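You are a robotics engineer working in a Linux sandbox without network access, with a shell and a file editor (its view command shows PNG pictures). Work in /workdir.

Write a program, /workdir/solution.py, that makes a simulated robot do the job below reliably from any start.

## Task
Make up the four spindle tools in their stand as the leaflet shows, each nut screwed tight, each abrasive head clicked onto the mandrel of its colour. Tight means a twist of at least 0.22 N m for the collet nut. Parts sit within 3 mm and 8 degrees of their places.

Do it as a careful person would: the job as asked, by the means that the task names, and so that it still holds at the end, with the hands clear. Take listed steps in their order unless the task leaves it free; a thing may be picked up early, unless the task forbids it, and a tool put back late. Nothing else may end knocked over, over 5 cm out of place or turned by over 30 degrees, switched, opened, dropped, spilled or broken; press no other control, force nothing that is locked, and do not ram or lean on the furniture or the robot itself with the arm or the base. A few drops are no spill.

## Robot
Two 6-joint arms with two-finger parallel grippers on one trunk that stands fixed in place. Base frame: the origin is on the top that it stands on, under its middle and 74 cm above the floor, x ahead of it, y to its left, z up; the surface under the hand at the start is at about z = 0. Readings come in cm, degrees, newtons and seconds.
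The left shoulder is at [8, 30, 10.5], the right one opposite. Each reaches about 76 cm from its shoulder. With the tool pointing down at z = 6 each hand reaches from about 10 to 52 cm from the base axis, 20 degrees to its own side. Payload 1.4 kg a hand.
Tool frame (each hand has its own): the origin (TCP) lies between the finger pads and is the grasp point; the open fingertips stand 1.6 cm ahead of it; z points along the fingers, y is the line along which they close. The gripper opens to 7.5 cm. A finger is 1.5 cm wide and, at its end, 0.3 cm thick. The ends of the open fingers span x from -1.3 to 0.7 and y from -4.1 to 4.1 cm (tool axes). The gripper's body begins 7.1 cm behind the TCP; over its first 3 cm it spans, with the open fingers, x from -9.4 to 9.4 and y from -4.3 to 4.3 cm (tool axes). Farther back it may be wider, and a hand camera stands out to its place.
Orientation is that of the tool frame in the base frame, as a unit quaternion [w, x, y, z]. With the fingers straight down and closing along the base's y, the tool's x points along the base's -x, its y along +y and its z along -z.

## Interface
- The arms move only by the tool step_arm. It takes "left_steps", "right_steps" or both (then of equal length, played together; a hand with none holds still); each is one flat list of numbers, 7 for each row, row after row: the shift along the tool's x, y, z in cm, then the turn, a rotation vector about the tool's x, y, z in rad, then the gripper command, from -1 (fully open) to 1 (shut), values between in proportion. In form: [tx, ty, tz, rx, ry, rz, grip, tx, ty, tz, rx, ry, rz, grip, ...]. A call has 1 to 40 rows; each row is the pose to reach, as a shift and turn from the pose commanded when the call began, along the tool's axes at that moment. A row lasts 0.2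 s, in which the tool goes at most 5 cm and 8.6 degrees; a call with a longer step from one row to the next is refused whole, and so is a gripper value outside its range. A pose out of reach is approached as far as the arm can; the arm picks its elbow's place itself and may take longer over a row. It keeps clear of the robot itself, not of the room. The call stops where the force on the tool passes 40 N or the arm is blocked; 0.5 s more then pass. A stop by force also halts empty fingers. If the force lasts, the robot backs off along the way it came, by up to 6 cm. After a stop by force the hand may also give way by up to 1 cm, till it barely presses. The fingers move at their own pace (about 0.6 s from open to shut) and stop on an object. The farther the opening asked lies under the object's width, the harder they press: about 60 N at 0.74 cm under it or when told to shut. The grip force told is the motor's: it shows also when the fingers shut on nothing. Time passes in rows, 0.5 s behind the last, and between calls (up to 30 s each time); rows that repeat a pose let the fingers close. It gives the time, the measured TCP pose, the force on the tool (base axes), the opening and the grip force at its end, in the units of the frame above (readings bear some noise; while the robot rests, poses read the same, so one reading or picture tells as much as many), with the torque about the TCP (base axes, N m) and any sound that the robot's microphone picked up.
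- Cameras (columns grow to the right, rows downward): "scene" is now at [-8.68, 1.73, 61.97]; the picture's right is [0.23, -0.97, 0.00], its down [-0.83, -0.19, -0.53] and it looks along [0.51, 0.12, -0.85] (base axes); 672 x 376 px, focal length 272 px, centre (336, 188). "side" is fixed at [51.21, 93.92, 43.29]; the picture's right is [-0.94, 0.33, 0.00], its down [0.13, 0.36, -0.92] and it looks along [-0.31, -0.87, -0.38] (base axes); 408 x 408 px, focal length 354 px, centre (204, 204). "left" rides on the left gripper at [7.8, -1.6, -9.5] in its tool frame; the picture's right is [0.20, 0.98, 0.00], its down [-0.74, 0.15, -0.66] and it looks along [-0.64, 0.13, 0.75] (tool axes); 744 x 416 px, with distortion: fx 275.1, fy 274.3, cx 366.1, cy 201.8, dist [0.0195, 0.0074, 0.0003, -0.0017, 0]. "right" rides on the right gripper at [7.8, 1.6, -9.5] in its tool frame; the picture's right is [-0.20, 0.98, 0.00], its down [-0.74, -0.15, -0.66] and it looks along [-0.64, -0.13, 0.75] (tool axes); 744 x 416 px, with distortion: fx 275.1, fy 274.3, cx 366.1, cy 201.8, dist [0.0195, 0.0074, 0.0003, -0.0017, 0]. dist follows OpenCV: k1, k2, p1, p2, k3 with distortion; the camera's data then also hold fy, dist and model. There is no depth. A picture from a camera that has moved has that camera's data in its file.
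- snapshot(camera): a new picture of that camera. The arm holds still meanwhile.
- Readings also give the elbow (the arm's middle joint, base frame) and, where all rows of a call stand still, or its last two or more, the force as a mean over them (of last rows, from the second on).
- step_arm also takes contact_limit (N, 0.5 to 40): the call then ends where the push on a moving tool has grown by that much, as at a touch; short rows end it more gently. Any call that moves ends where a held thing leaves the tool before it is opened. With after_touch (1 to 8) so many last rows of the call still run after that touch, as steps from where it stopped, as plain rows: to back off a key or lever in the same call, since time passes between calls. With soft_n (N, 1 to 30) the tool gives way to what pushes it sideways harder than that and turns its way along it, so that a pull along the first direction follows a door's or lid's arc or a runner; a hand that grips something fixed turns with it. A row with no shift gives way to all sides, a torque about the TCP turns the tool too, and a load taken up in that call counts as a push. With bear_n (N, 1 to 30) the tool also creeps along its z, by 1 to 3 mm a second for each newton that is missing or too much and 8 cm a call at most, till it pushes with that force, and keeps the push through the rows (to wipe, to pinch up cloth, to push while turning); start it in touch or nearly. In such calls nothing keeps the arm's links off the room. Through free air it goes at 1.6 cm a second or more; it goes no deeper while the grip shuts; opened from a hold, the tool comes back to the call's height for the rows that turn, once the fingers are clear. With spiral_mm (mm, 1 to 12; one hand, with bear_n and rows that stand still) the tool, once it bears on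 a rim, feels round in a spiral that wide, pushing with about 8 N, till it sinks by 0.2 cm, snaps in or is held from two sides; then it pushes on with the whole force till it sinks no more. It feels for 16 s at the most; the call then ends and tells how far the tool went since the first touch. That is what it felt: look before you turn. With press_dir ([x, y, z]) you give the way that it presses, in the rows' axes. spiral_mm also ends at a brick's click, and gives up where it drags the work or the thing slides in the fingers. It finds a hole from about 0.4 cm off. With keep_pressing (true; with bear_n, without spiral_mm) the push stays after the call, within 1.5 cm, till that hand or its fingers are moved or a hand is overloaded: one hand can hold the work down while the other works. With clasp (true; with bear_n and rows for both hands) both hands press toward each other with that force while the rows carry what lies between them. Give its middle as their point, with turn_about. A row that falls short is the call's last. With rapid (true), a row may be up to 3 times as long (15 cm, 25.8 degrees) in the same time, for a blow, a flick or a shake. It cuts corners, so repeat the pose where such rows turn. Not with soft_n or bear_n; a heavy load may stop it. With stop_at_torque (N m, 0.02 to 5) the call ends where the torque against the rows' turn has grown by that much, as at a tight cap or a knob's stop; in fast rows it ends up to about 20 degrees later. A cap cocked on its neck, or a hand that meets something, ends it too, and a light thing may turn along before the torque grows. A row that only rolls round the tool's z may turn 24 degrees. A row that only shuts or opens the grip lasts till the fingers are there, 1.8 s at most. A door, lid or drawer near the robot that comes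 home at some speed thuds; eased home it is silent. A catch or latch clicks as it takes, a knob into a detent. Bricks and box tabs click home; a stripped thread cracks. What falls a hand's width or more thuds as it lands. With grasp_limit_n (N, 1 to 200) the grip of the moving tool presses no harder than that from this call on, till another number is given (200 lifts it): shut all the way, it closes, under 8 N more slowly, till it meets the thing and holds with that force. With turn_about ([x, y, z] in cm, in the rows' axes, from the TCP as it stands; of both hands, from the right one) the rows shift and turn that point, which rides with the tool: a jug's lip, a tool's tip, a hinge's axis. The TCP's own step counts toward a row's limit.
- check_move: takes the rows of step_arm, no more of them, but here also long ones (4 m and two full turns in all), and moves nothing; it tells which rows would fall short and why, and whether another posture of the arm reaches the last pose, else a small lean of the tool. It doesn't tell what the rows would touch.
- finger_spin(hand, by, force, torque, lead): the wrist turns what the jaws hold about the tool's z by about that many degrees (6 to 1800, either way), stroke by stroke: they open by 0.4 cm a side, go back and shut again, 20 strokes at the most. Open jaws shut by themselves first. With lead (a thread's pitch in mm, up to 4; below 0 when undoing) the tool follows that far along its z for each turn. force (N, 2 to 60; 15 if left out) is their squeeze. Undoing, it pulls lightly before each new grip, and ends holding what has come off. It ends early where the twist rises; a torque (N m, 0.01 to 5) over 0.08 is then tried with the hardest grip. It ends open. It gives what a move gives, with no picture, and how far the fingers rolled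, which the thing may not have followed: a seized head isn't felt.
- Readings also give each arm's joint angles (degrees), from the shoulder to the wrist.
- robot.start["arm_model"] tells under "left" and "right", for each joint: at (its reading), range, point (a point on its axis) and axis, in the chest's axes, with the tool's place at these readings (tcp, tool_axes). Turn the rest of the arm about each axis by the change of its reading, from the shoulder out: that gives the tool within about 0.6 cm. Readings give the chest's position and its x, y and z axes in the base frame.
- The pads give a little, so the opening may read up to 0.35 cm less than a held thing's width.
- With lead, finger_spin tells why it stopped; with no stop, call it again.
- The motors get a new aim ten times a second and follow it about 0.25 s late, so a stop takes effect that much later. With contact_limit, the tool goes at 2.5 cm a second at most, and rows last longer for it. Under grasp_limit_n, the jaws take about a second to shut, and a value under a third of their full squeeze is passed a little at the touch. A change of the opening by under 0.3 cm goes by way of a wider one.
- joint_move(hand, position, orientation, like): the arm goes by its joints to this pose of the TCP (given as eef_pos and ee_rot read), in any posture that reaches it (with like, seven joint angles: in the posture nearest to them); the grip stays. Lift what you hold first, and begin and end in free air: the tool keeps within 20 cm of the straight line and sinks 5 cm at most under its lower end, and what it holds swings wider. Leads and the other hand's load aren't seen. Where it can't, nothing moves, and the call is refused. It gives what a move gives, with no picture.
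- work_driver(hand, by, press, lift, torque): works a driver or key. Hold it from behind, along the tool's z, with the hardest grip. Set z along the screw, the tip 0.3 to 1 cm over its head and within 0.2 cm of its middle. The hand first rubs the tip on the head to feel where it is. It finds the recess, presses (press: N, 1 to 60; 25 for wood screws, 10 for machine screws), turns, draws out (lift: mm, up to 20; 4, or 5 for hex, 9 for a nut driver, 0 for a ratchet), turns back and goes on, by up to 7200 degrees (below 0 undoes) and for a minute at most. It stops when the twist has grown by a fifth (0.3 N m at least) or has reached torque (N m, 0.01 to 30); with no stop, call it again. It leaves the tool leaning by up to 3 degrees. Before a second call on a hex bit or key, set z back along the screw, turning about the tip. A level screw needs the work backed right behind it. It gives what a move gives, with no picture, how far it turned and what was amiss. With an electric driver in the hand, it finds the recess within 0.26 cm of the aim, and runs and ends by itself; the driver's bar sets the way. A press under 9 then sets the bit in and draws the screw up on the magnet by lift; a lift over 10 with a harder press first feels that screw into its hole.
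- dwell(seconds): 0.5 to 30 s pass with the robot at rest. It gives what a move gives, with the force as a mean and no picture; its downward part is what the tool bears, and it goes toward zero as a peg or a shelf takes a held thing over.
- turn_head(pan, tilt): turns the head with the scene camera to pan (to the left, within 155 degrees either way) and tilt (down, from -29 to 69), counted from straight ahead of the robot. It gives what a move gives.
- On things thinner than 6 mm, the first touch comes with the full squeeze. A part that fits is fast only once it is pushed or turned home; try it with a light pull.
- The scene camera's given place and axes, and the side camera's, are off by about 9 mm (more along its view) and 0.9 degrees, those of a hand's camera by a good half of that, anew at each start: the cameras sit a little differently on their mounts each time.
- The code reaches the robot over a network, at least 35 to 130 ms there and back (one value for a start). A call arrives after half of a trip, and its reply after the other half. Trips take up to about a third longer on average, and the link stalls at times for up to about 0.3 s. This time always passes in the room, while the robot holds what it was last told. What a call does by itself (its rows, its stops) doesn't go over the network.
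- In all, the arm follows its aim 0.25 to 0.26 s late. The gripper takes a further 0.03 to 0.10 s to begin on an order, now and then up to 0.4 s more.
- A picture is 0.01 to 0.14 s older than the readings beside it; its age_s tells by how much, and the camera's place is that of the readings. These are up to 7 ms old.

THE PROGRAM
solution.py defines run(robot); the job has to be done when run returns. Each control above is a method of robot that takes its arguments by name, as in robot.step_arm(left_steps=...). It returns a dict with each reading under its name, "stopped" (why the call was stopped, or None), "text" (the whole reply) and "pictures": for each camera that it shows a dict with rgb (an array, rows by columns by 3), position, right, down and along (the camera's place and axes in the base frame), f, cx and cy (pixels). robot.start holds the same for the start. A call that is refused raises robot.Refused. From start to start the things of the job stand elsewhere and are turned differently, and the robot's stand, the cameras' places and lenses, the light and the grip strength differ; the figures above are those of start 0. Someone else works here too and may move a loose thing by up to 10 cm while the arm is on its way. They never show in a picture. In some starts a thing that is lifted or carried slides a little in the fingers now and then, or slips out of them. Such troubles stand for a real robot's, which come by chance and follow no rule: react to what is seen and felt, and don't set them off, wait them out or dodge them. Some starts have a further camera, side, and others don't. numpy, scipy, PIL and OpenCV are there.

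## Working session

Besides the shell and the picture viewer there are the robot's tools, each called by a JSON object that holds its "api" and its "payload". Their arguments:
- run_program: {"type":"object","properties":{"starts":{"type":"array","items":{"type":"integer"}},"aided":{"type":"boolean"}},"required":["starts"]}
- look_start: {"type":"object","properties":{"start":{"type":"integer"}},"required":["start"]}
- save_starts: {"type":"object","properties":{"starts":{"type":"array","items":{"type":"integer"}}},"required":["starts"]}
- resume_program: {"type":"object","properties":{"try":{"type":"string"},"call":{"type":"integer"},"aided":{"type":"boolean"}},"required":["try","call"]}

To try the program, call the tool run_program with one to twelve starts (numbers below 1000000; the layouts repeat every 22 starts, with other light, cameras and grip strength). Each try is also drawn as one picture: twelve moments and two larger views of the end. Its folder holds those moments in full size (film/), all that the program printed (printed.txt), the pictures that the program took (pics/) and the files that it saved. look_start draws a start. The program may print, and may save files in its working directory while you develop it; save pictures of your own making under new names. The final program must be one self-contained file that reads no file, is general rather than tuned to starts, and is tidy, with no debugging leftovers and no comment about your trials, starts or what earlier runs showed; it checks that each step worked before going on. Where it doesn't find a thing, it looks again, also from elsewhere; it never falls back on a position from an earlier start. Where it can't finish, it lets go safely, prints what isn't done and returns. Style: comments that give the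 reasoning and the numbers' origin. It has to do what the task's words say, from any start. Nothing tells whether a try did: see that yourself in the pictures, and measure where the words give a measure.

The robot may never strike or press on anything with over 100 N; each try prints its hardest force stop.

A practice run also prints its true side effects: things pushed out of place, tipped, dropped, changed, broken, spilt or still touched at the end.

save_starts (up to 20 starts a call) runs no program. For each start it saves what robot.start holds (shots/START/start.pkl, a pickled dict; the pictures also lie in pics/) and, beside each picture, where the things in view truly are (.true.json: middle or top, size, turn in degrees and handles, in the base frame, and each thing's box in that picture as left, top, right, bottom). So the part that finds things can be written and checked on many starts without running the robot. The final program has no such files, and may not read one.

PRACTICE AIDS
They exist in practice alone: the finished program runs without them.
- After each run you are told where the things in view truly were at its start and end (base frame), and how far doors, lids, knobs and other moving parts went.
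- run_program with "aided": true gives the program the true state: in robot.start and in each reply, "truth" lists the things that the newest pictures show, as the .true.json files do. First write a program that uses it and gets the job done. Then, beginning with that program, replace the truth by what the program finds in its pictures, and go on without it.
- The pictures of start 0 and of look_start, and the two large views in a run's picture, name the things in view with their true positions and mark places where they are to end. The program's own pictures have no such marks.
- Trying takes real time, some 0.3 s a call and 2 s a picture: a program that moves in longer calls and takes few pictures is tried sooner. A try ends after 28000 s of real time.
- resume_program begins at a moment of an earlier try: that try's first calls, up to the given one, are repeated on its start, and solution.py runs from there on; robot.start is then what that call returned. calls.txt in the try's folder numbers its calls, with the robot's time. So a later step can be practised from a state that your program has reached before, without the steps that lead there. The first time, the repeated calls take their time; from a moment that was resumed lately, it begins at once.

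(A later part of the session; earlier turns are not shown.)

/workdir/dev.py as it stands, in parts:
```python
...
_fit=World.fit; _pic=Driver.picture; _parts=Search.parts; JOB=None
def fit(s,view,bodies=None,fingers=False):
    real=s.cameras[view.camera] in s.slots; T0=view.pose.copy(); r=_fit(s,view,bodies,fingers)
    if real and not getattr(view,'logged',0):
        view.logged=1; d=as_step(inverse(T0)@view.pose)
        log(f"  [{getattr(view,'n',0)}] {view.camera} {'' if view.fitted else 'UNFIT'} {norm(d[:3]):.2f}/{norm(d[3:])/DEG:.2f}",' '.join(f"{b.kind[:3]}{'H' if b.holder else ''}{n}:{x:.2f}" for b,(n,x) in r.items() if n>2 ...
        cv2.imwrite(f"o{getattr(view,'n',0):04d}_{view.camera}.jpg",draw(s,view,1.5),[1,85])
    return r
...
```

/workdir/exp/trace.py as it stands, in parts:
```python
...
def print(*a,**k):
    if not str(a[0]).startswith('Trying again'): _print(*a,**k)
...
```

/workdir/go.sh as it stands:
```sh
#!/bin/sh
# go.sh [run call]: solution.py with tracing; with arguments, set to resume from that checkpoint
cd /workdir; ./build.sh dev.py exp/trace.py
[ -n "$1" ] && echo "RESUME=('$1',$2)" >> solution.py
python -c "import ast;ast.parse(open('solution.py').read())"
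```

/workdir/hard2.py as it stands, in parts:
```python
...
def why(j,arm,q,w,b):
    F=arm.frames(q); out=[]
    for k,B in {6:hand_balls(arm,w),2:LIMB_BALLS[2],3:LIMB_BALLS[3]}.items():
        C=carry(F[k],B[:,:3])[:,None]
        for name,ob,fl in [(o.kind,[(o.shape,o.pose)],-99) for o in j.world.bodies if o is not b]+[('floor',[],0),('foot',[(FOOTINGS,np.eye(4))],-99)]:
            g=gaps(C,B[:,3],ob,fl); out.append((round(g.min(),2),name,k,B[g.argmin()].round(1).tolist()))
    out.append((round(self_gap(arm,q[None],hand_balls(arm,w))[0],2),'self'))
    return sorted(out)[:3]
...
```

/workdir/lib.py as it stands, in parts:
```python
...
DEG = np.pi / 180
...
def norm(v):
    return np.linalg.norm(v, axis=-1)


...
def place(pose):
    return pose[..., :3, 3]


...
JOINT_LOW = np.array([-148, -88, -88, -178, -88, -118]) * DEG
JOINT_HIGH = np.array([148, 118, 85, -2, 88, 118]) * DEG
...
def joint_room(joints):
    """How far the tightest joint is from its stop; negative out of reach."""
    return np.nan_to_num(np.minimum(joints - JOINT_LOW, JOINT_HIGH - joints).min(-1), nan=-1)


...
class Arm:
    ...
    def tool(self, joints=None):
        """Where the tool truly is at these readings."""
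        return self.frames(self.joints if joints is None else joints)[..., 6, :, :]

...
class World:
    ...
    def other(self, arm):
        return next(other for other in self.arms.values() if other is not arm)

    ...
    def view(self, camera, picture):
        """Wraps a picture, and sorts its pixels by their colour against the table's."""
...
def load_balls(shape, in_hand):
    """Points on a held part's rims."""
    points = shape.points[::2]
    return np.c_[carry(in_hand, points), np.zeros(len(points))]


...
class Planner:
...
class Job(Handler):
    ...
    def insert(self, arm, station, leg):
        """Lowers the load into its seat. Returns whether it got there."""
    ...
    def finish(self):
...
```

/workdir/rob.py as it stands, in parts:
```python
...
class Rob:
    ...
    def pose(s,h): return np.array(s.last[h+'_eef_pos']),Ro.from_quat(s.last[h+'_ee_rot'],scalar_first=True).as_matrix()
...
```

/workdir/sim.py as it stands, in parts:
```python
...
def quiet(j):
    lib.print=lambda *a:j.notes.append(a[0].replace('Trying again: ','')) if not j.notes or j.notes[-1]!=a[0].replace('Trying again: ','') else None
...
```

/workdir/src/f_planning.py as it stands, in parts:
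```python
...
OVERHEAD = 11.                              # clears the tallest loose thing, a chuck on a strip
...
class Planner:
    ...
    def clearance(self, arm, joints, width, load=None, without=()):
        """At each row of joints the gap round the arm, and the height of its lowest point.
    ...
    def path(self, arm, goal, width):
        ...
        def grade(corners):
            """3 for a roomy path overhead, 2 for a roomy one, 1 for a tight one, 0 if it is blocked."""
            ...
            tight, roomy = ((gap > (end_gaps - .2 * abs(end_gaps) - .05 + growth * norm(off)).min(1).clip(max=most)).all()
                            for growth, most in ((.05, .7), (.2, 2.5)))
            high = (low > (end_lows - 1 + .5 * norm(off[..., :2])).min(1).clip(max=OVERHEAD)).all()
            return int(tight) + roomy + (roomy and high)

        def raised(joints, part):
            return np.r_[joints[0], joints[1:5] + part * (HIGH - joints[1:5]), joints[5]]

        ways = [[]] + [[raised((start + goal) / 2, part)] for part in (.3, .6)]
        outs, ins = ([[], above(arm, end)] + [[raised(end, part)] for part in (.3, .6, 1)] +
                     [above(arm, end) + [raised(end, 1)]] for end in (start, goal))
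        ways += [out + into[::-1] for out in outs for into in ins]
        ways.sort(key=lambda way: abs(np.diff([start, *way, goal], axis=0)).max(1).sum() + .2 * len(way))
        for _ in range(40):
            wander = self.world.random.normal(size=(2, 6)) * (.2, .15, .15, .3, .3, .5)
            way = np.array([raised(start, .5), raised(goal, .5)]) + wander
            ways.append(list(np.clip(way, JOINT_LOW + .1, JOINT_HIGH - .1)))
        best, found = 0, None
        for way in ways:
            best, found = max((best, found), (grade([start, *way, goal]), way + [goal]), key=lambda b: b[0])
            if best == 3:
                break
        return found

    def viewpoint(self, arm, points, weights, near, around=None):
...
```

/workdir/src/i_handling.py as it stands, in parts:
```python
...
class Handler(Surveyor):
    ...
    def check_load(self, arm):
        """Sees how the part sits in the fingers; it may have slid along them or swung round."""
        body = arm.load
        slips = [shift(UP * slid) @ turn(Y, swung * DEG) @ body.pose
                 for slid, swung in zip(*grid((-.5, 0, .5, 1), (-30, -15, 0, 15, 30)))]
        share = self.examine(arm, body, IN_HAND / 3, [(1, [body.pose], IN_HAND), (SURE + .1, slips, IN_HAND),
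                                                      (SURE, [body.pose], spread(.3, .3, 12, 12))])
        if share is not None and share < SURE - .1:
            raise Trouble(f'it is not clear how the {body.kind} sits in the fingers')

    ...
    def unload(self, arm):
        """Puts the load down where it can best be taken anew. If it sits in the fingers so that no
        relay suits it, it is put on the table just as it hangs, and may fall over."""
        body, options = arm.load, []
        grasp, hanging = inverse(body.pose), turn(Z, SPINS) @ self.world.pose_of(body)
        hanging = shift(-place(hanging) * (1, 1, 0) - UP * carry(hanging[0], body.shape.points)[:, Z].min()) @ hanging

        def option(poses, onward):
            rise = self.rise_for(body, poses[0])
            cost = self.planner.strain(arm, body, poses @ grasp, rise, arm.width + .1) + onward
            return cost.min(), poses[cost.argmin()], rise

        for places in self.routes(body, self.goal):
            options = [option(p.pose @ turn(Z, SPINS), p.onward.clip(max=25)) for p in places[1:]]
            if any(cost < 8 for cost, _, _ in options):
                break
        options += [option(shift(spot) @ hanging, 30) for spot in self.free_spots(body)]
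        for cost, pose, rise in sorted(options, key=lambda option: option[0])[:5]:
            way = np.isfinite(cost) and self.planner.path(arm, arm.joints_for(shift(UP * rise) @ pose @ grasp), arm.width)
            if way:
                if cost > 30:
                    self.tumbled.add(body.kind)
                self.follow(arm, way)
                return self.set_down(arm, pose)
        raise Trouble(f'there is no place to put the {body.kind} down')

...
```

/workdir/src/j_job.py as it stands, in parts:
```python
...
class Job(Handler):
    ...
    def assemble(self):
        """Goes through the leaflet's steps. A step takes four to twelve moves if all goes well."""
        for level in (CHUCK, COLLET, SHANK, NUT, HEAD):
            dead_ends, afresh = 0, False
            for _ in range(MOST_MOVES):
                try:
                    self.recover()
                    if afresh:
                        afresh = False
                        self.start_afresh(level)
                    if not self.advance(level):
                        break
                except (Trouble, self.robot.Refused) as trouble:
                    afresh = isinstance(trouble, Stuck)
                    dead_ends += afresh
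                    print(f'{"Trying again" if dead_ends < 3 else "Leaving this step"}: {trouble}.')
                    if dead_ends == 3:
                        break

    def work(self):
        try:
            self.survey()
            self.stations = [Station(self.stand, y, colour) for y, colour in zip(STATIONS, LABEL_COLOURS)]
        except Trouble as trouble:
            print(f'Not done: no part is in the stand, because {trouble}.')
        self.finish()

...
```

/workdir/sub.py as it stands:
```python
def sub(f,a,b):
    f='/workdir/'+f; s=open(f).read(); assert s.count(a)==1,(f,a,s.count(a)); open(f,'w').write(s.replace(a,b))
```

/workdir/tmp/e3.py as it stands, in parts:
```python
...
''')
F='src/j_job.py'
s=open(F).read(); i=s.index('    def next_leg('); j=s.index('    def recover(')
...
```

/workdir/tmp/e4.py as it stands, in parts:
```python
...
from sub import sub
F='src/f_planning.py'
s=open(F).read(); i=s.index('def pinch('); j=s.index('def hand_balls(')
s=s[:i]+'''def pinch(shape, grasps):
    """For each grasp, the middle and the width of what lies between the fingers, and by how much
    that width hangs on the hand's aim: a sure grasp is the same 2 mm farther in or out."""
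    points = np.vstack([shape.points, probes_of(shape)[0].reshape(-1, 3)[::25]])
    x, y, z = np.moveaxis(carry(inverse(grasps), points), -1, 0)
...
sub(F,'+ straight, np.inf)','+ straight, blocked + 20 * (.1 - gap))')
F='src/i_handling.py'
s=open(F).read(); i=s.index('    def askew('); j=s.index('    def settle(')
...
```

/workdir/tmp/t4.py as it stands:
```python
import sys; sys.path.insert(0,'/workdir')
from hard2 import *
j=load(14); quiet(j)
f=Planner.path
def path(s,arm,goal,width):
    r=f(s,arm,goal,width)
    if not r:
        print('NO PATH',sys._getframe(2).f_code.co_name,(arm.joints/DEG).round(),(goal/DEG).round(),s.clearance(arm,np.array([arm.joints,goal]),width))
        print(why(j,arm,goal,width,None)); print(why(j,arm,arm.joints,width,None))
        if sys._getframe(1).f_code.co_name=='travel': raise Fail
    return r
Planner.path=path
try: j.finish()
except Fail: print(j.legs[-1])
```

```bash
cd /workdir; export OMP_NUM_THREADS=1; python - <<'E'
from sub import sub
sub('dev.py',"def fit(s,view,bodies=None,fingers=False):\n    real=s.cameras[view.camera] in s.slots; T0=view.pose.copy(); r=_fit(s,view,bodies,fingers)","def fit(s,view,*a,**k):\n    real=s.cameras[view.camera] in s.slots; T0=view.pose.copy(); r=_fit(s,view,*a,**k)")
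E
./go.sh; time python replay.py 028_start0 150; tail -30 tmp/replay/log.txt | cut -c1-220; cat hard2.py rep.py
```

```text
replayed
  [126] left  0.10/0.33 sta194:0.73 lon40:0.95 rac96:0.74 lea91:0.98 rou30:0.83 red56:0.88 blu26:1.00 yel37:0.86 fla82:1.00 dis115:0.68 nut47:0.94 fel44:0.84 finH163:0.97 finH153:0.81
[126 t249] see chuck H (3.93,0.04,10.23) t139.4 y-77.4 share 0.24 -> (34.58,0.15,5.40) t15.9 y-177.1 tries [0.14 0.13 0.26 0.25]
TROUBLE [126] it is not clear how the chuck sits in the fingers
[127 t279] SET DOWN (25.00,-11.69,0.00) t0.0 y170.0
  [128] left  0.09/0.22 chu27:0.74 finH163:0.99 finH153:0.98
[128 t279] see chuck H (3.93,0.04,10.23) t139.4 y-77.4 share 0.04 -> (32.37,68.25,8.16) t50.2 y-80.4 tries [0.04]
CHECKPOINT leg call 142 t=282 cpu=87
[142 t282] leg chuck (27.83,58.63,2.25) t89.4 y117.8 left lean-136 cost inf  cpu0.1
[142 t282] leg chuck (23.60,38.55,2.21) t90.2 y90.5 left lean-136 cost inf  cpu0.2
[142 t282] leg chuck (25.00,-11.69,0.00) t0.0 y-73.3 left lean24 cost 1.1  cpu0.2
  [145] left  0.05/0.16 chu203:0.93 finH164:0.67 finH153:0.99
[145 t282] see chuck (25.00,-11.69,0.00) t0.0 y-73.3 share None  tries [0. 0. 0.]
  [148] left  0.04/0.10 chu200:0.07 finH163:0.85 finH158:0.79
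[148 t286] LOSE chuck (27.68,59.03,2.31) t90.7 y114.8
  search chuck 1s (41,67,3.3) t104 g108 m3.4 s0.34 | (32,62,1.3) t79 g107 m3.5 s0.28 | (34,65,1.3) t82 g79 m2.9 s0.22 | (37,64,9.7) t173 g29 m1.1 s0.29 | (44,65,3.4) t101 g66 m2.8 s0.20 | (28,59,2.3) t91 g10 m0.5 s0.06 |
[148 t286] stock taken; missing {'chuck': 1}
[148 t286] see chuck (25.00,-11.69,0.00) t0.0 y-73.3 share None  tries [0. 0. 0.]
[155 t297] took (16.06,0.01,27.03) t105.1 y-120.5 w3.1 F[1.3, 4.9, -1.1] T[0.02, 0.01, -0.1]
  [157] left  0.14/0.54 lea138:0.46 finH163:0.88 finH159:0.59
[157 t297] see chuck H (16.06,0.01,27.03) t105.1 y-120.5 share 0.12 -> (43.60,4.36,-3.87) t8.1 y-72.7 tries [0.   0.   0.11 0.  ]
TROUBLE [157] it is not clear how the chuck sits in the fingers
[158 t299] SET DOWN (25.00,-11.71,0.00) t0.0 y-80.0
  [159] left  0.15/0.51 sta77:0.31 lea136:0.42 chu44:0.75 col26:0.81 finH162:0.90 finH158:0.64
[159 t299] see chuck H (16.06,0.01,27.03) t105.1 y-120.5 share None -> (47.21,5.80,-7.61) t2.3 y-75.1 tries [0.]
[166 t302] RESTOCK {'chuck': 1} ['(27.68,59.03,2.31) t90.7 y114.8']
  [168] left  0.32/0.66 sta153:0.78 lea135:0.64 chu62:0.61 col30:0.30
  [170] left  0.03/0.12 sta152:0.78 lea136:0.64 chu57:0.58 col30:0.23
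  [171] step_arm {} stopped in row 12 (left hand): the force on the tool changed by as much as was asked; the commanded pose now lies on the row's line, as far along as the tool got ["stopped in row 12 (left hand): the f
TROUBLE [171] the left arm was stopped on its way: stopped in row 12 (left hand): the force on the tool changed by as much as was asked; the commanded pose now lies on the row's line, as far along as the tool got
[171 t306] RESTOCK {'chuck': 1} ['(27.68,59.03,2.31) t90.7 y114.8']
from sim import *
def why(j,arm,q,w,b):
    F=arm.frames(q); out=[]
    for k,B in {6:hand_balls(arm,w),2:LIMB_BALLS[2],3:LIMB_BALLS[3]}.items():
        C=carry(F[k],B[:,:3])[:,None]
        for name,ob,fl in [(o.kind,[(o.shape,o.pose)],-99) for o in j.world.bodies if o is not b]+[('floor',[],0),('foot',[(FOOTINGS,np.eye(4))],-99)]:
            g=gaps(C,B[:,3],ob,fl); out.append((round(g.min(),2),name,k,B[g.argmin()].round(1).tolist()))
    out.append((round(self_gap(arm,q[None],hand_balls(arm,w))[0],2),'self'))
    return sorted(out)[:3]
if __name__=='__main__':
  for n in (1,10,12,14,20):
    j=load(n); quiet(j)
    try: j.finish()
    except Fail: pass
    level=min(len(s.parts) for s in j.stations); st=[s for s in j.stations if len(s.parts)==level][0]
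    b=[b for b in j.all(st.kinds[level]) if b not in j.fast][0]; print(n,b.kind,pstr(b.pose))
    l,s=grid(LEANS,SPINS); G=grasp_of(b.kind,l,s); w=GRIPS[b.kind].width+.7
    for arm in j.arms:
        q=arm.joints_for(b.pose@G); k=np.flatnonzero(joint_room(q)>1*DEG)
        if not len(k): continue
        g=j.planner.clearance(arm,q[k],w,without=(b,j.world.other(arm)))[0]
        for i in np.argsort(-g)[[0,3]]: print('  ',arm.name,f'gap {g[i]:.2f} lean {l[k[i]]/DEG:.0f}',(q[k[i]]/DEG).round(),why(j,arm,q[k[i]],w,b))
"""Offline access to a run's pictures: shots(run) -> [(call, camera, picture, reply)]; ck(file) -> job."""
from dbg import *
import lib
def shots(run):
    calls=pickle.load(open(f'runs/{run}/calls.pkl','rb')); out=[]; last=None
    files=sorted([f for f in glob.glob(f'runs/{run}/pics/*.png') if not os.path.basename(f).startswith('000_')],key=lambda f:int(os.path.basename(f).split('_')[0]))
    for n,(name,k,r) in enumerate(calls,1):
        if 'left_eef_pos' in r: last=r
        if name=='snapshot':
            f=files.pop(0); assert f.endswith(k['camera']+'.png'),(f,k)
            out.append((n,k['camera'],f,last))
    return out
def picture(f):
    p=json.load(open(f[:-4]+'.json')); p['rgb']=cv2.imread(f)[...,::-1].copy(); return p
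def view_of(w,s):
    for a in w.arms.values(): a.read(s[3])
    v=w.view(s[1],picture(s[2])); v.n=s[0]; return v
def ck(f):
    class U(pickle.Unpickler):
        def persistent_load(s,k): return None if k=='robot' else getattr(lib,k[6:]) if k.startswith('class ') else SHAPES[k]
    return U(open(f,'rb')).load()
real	1m35.876s
user	1m32.270s
sys	0m1.715s
```

```bash
cd /workdir; export OMP_NUM_THREADS=1; time python tmp/t4.py
```

```text
NO PATH pick [ 35.  -4.  12. -22.   0.  -2.] [ 94.  26.   3. -62.  -3. -35.] (array([2.1 , 0.68]), array([14.18,  3.78]))
[(np.float64(0.74), 'self'), (np.float64(0.82), 'foot', 2, [24.5, 0.0, 6.0, 4.5]), (np.float64(0.99), 'collet', 6, [0.5, -2.4, 1.5, 0.2])]
[(np.float64(2.1), 'collet', 6, [0.5, 2.4, 1.5, 0.2]), (np.float64(3.0), 'block', 2, [6.0, 0.0, 6.0, 4.5]), (np.float64(3.0), 'block', 3, [0.0, 0.0, -7.0, 4.2])]
colR33~18:14
real	0m16.517s
user	0m15.716s
sys	0m0.652s
```

```bash
cd /workdir; export OMP_NUM_THREADS=1; python - <<'E'
from sub import sub
sub('src/f_planning.py','''        ways = [[]] + [[raised((start + goal) / 2, part)] for part in (.3, .6)]
''','''        def escape(joints, towards):
            """Short steps out of a tight corner, each to more room and height and toward the other end."""
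            for _ in range(8):
                steps = self.world.random.normal(size=(200, 6)) * 6 * DEG
                (half, _), (gap, low) = (self.clearance(arm, joints + part * steps, width, load) for part in (.5, 1))
                worth = np.minimum(gap, half + .3) + .15 * low.clip(max=OVERHEAD + 2) - 2 * norm(joints + steps - towards)
                joints = joints + steps[np.where(joint_room(joints + steps) > 3 * DEG, worth, -np.inf).argmax()]
                yield joints

        def best_of(ways):
            best, found = 0, None
            for way in sorted(ways, key=lambda way: abs(np.diff([start, *way, goal], axis=0)).max(1).sum() + .2 * len(way)):
                best, found = max((best, found), (grade([start, *way, goal]), way + [goal]), key=lambda b: b[0])
                if best == 3:
                    break
            return best, found

        ways = [[]] + [[raised((start + goal) / 2, part)] for part in (.3, .6)]
''')
sub('src/f_planning.py','''        ways += [out + into[::-1] for out in outs for into in ins]
        ways.sort(key=lambda way: abs(np.diff([start, *way, goal], axis=0)).max(1).sum() + .2 * len(way))
        for _ in range(40):
            wander = self.world.random.normal(size=(2, 6)) * (.2, .15, .15, .3, .3, .5)
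            way = np.array([raised(start, .5), raised(goal, .5)]) + wander
            ways.append(list(np.clip(way, JOINT_LOW + .1, JOINT_HIGH - .1)))
        best, found = 0, None
        for way in ways:
            best, found = max((best, found), (grade([start, *way, goal]), way + [goal]), key=lambda b: b[0])
            if best == 3:
                break
        return found
''','''        best, found = best_of(ways + [out + into[::-1] for out in outs for into in ins])
        for _ in range(3):
            if best < 2:
                outs, ins = ([way[:n] + [raised(way[n - 1], 1)] * high for n in (2, 4, 8) for high in (0, 1)]
                             for way in (list(escape(start, goal)), list(escape(goal, start))))
                ways = [out + into[::-1] for out in [[]] + outs for into in [[]] + ins]
                best, found = max((best, found), best_of(ways), key=lambda b: b[0])
        return found
''')
E
./build.sh; time python tmp/t4.py; (python sim.py 0 1 2 3 4 5 6 7 8 9 10 > tmp/simA.txt 2>&1 &) ; python sim.py 11 12 13 14 15 16 17 18 19 20 21 > tmp/simB.txt 2>&1; sleep 30; cat tmp/simA.txt tmp/simB.txt
```

```text
NO PATH pick [ 78.  18. -14. -21.  -0. -23.] [ 94.  26.   3. -61.  -4. -39.] (array([3.  , 0.62]), array([14.09,  3.8 ]))
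[(np.float64(0.92), 'self'), (np.float64(0.94), 'foot', 2, [24.5, 0.0, 6.0, 4.5]), (np.float64(1.0), 'collet', 6, [0.5, -2.4, 1.5, 0.2])]
[(np.float64(3.0), 'block', 2, [6.0, 0.0, 6.0, 4.5]), (np.float64(3.0), 'block', 3, [0.0, 0.0, -7.0, 4.2]), (np.float64(3.0), 'block', 6, [-0.5, -2.4, 1.5, 0.2])]
colR32~19:14
0 [4, 5, 5, 5] cpu22 chuL-89~1>(34,44,7)t90:13 chuL52:3 rouR56:4 bluR48:3 ['S13', 'S13', 'S13', 'S13'] []
1 [4, 5, 5, 5] cpu27 chuL40:2 chuR44:2 colL52:3 colL-92~64>(38,-0,6)t90:16 colR-24:4 nutR-12:4 ['S13', 'S13', 'S13', 'S12'] []
2 [4, 5, 5, 5] cpu15 colL-20:4 felR-4>(15,0,0)t0:6 ['S13', 'S13', 'S13', 'S13'] []
3 [4, 5, 5, 5] cpu18 chuL-87~18>(38,36,7)t90:13 chuL52:3 rouL52:4 bluL52:3 ['S13', 'S13', 'S13', 'S13'] []
4 [4, 5, 5, 5] cpu14 nutL44>(36,50,5)t0:4 nutR44:4 ['S13', 'S13', 'S13', 'S13'] ['no free path for the left arm.']
5 [4, 5, 5, 5] cpu7 chuL52:3 ['S13', 'S13', 'S13', 'S13'] []
6 [4, 5, 5, 5] cpu9 rouR48:4 redL48:3 ['S13', 'S13', 'S13', 'S13'] []
7 [4, 5, 5, 5] cpu12 chuL52:2 colR40:2 colL56:4 flaR0>(23,-5,0)t0:6 ['S13', 'S13', 'S13', 'S13'] []
8 [4, 5, 5, 5] cpu19 colL44>(13,-9,0)t0:3 rouL52:4 bluR48:3 nutL-12:4 nutL48:5 felR36:7 ['S13', 'S13', 'S13', 'S13'] ['no free path for the left arm.']
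9 [4, 5, 5, 5] cpu22 chuL52:3 chuL88>(31,40,5)t0:8 rouL48:3 ['S12', 'S13', 'S13', 'S13'] []
10 [4, 5, 5, 5] cpu16 colL-25~11>(15,2,0)t0:13 rouL48:3 bluL48:3 ['S13', 'S13', 'S13', 'S13'] []
11 [4, 5, 5, 5] cpu12 chuR48:2 ['S13', 'S13', 'S13', 'S13'] []
12 [4, 5, 5, 5] cpu49 colL172~87>(20,3,1)t90:13 colL-44:5 disR32:5 flaR108>(12,-9,2)t90:12 flaL-40>(13,-8,0)t0:7 ['S13', 'S13', 'S13', 'S13'] []
13 [4, 5, 5, 5] cpu7 nutR44:4 ['S13', 'S13', 'S13', 'S13'] []
14 [4, 5, 5, 5] cpu84 colR32~19:14 colR11~25:15 colR33~17:18 colR9~27>(13,8,0)t0:19 disL44>(13,-8,0)t0:7 ['S13', 'S13', 'S12', 'S12'] ['no free path for the right arm.']
15 [4, 5, 5, 5] cpu14 rouR52:4 ['S13', 'S13', 'S13', 'S13'] []
16 [4, 5, 5, 5] cpu15 chuR40:1 nutR40:4 nutR40:4 felR48>(13,8,0)t0:6 ['S12', 'S13', 'S13', 'S12'] ['no free path for the right arm.']
17 [4, 5, 5, 5] cpu7 nutL44:3 ['S13', 'S13', 'S13', 'S13'] []
18 [4, 5, 5, 5] cpu10 bluL48:3 felR16>(15,1,0)t0:5 ['S12', 'S13', 'S13', 'S13'] []
19 [4, 5, 5, 5] cpu18 chuR-48>(15,-2,0)t0:7 nutR48:4 nutR-20:4 nutR-4>(15,0,0)t0:8 ['S13', 'S12', 'S12', 'S13'] []
20 [4, 5, 5, 5] cpu8 rouR44:3 redR48:3 ['S13', 'S13', 'S13', 'S13'] []
21 [4, 5, 5, 5] cpu6  ['S13', 'S12', 'S13', 'S13'] []
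real	0m18.460s
user	0m17.714s
sys	0m0.530s
```

```bash
cd /workdir; export OMP_NUM_THREADS=1; cat > tmp/t5.py <<'E'
import sys; sys.path.insert(0,'/workdir')
from hard2 import *
f=Planner.path
def path(s,arm,goal,width):
    r=f(s,arm,goal,width)
    if not r and sys._getframe(1).f_code.co_name=='travel':
        load = load_balls(arm.load.shape, arm.load.pose) if arm.load else None
        print('NO PATH',sys._getframe(2).f_code.co_name,arm.name,(arm.joints/DEG).round(),(goal/DEG).round(),s.clearance(arm,np.array([arm.joints,goal]),width,load))
        print(why(j,arm,goal,width,None)); print(why(j,arm,arm.joints,width,None))
        raise Fail
    return r
Planner.path=path
for n in map(int,sys.argv[1:]):
  j=load(n); quiet(j)
  try: j.finish()
  except Fail: print(n,j.legs[-1])
E
python tmp/t5.py 4 8 16
```

```text
NO PATH bring left [-51. -16.  51. -56.  38.  58.] [  1. -28.  29. -42.  12.  14.] (array([0.35, 1.95]), array([ 3.2, 17.6]))
[(np.float64(2.09), 'router bit', 6, [0.5, -2.3, 1.5, 0.2]), (np.float64(3.0), 'block', 2, [6.0, 0.0, 6.0, 4.5]), (np.float64(3.0), 'block', 3, [0.0, 0.0, -7.0, 4.2])]
[(np.float64(0.98), 'stand', 6, [-1.8, -2.4, 0.0, 0.3]), (np.float64(1.19), 'chuck', 6, [-7.2, -3.5, -4.6, 1.0]), (np.float64(1.43), 'yellow mandrel', 6, [-8.9, -3.6, -5.8, 1.3])]
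4 nutL44:4
NO PATH bring left [-18. -50.  64. -59.  19.  19.] [-45. -18.  28. -48.  30.  35.] (array([0.7 , 1.51]), array([ 3.2 , 12.47]))
[(np.float64(3.0), 'block', 2, [6.0, 0.0, 6.0, 4.5]), (np.float64(3.0), 'block', 3, [0.0, 0.0, -7.0, 4.2]), (np.float64(3.0), 'block', 6, [-0.5, -1.3, 1.5, 0.2])]
[(np.float64(0.49), 'self'), (np.float64(0.99), 'stand', 6, [-1.2, -1.4, 0.8, 0.2]), (np.float64(2.21), 'chuck', 6, [-2.6, -1.6, -1.0, 0.4])]
8 colL44:3
NO PATH pick right [-17.   0.  -1. -13.   1.  -3.] [-19. -36.  62. -55.  29.  37.] (array([2.91, 0.95]), array([17.71,  3.32]))
[(np.float64(0.28), 'self'), (np.float64(0.95), 'stand', 6, [-2.6, -3.2, -1.0, 0.4]), (np.float64(1.46), 'nut', 6, [0.5, 3.0, 1.5, 0.2])]
[(np.float64(2.91), 'yellow mandrel', 6, [0.5, 3.0, 1.5, 0.2]), (np.float64(3.0), 'block', 2, [6.0, 0.0, 6.0, 4.5]), (np.float64(3.0), 'block', 3, [0.0, 0.0, -7.0, 4.2])]
16 nutR40:4
```

```bash
cd /workdir; export OMP_NUM_THREADS=1; python - <<'E'
from sub import sub
sub('src/f_planning.py',"steps = self.world.random.normal(size=(200, 6)) * 6 * DEG","steps = self.world.random.normal(size=(200, 6)) * (1.5 + count) * DEG")
sub('src/f_planning.py',"            for _ in range(8):\n                steps","            for count in range(8):\n                steps")
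E
./build.sh; time python tmp/t5.py 4 8 16 14
```

```text
NO PATH pick right [ 78.  18. -14. -21.  -0. -23.] [ 94.  26.   3. -61.  -4. -39.] (array([3.  , 0.62]), array([14.09,  3.8 ]))
[(np.float64(0.92), 'self'), (np.float64(0.94), 'foot', 2, [24.5, 0.0, 6.0, 4.5]), (np.float64(1.0), 'collet', 6, [0.5, -2.4, 1.5, 0.2])]
[(np.float64(3.0), 'block', 2, [6.0, 0.0, 6.0, 4.5]), (np.float64(3.0), 'block', 3, [0.0, 0.0, -7.0, 4.2]), (np.float64(3.0), 'block', 6, [-0.5, -2.4, 1.5, 0.2])]
14 colR32~19:14
real	0m48.127s
user	0m47.431s
sys	0m0.684s
```

```bash
cd /workdir; export OMP_NUM_THREADS=1; cat > tmp/t6.py <<'E'
import sys; sys.path.insert(0,'/workdir')
from hard2 import *
f=Planner.path
def path(s,arm,goal,width):
    r=f(s,arm,goal,width)
    if not r and sys._getframe(1).f_code.co_name=='travel':
        Q=np.linspace(arm.joints,goal,12); g,l=s.clearance(arm,Q,width)
        for q,a,b in zip(Q,g,l): print((q/DEG).round(),round(a,2),round(b,1),place(arm.tool(q)).round(1),why(j,arm,q,width,None)[:2])
        print((s.world.other(arm).joints/DEG).round())
        raise Fail
    return r
Planner.path=path
for n in map(int,sys.argv[1:]):
  j=load(n); quiet(j)
  try: j.finish()
  except Fail: print(n,j.legs[-1])
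E
python tmp/t6.py 14
```

```text
[ 78.  18. -14. -21.  -0. -23.] 3.0 14.1 [10.4  9.6 16.1] [(np.float64(3.0), 'block', 2, [6.0, 0.0, 6.0, 4.5]), (np.float64(3.0), 'block', 3, [0.0, 0.0, -7.0, 4.2])]
[ 80.  19. -12. -25.  -1. -24.] 2.47 13.1 [ 9.5 10.8 15.1] [(np.float64(2.47), 'foot', 6, [8.5, 1.6, -10.8, 2.1]), (np.float64(3.0), 'block', 2, [6.0, 0.0, 6.0, 4.5])]
[ 81.  20. -11. -28.  -1. -26.] 1.34 12.1 [ 8.6 12.  14.2] [(np.float64(1.34), 'foot', 6, [8.5, 1.6, -10.8, 2.1]), (np.float64(2.93), 'self')]
[ 82.  20.  -9. -32.  -1. -27.] 0.17 11.1 [ 7.7 13.1 13.2] [(np.float64(0.17), 'foot', 6, [8.5, 1.6, -10.8, 2.1]), (np.float64(1.78), 'self')]
[ 84.  21.  -8. -35.  -2. -29.] 0.02 10.2 [ 6.7 14.1 12.3] [(np.float64(0.02), 'foot', 6, [8.5, 1.6, -10.8, 2.1]), (np.float64(0.59), 'self')]
[ 85.  22.  -6. -39.  -2. -30.] -0.37 9.2 [ 5.7 15.  11.4] [(np.float64(-0.37), 'self'), (np.float64(0.82), 'foot', 6, [8.5, 1.6, -10.8, 2.1])]
[ 87.  23.  -5. -43.  -2. -32.] -1.36 8.3 [ 4.6 15.9 10.5] [(np.float64(0.37), 'self'), (np.float64(1.55), 'foot', 6, [8.5, 1.6, -10.8, 2.1])]
[ 88.  23.  -3. -46.  -3. -33.] -1.9 7.3 [ 3.4 16.8  9.6] [(np.float64(1.05), 'self'), (np.float64(2.22), 'foot', 6, [8.5, 1.6, -10.8, 2.1])]
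[ 90.  24.  -2. -50.  -3. -35.] -1.37 6.4 [ 2.2 17.5  8.7] [(np.float64(0.95), 'self'), (np.float64(2.81), 'foot', 6, [8.5, 1.6, -10.8, 2.1])]
[ 91.  25.  -0. -53.  -3. -36.] -0.77 5.5 [ 1.  18.2  7.8] [(np.float64(0.12), 'self'), (np.float64(2.42), 'foot', 2, [24.5, 0.0, 6.0, 4.5])]
[ 93.  26.   1. -57.  -4. -38.] -0.1 4.7 [-0.2 18.8  7. ] [(np.float64(0.52), 'self'), (np.float64(1.24), 'foot', 2, [24.5, 0.0, 6.0, 4.5])]
[ 94.  26.   3. -61.  -4. -39.] 0.62 3.8 [-1.5 19.3  6.2] [(np.float64(0.92), 'self'), (np.float64(0.94), 'foot', 2, [24.5, 0.0, 6.0, 4.5])]
[ 60. -15.   5. -45.   0.   0.]
14 colR32~19:14
```

View /workdir/shots/14/pics/000_scene.png

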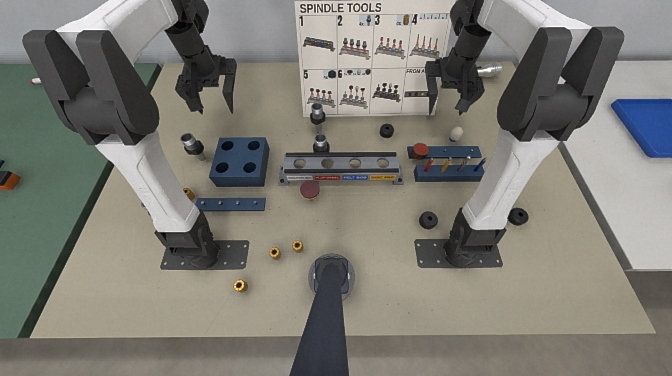

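```bash
cd /workdir; export OMP_NUM_THREADS=1; python - <<'E'
from sub import sub
sub('src/j_job.py',"        except Trouble as trouble:\n            print(f'Not done: no part","        except (Trouble, self.robot.Refused) as trouble:\n            print(f'Not done: no part")
sub('src/j_job.py',"        except Trouble as trouble:\n            print(f'The {arm.name} arm is not parked","        except (Trouble, self.robot.Refused) as trouble:\n            print(f'The {arm.name} arm is not parked")
sub('src/i_handling.py',"        body, options = arm.load, []\n","        body = arm.load\n")
E
./go.sh; python replay.py 028_start7 130 | tail -5; grep -c . tmp/replay/log.txt
```

```text
replayed
74
```

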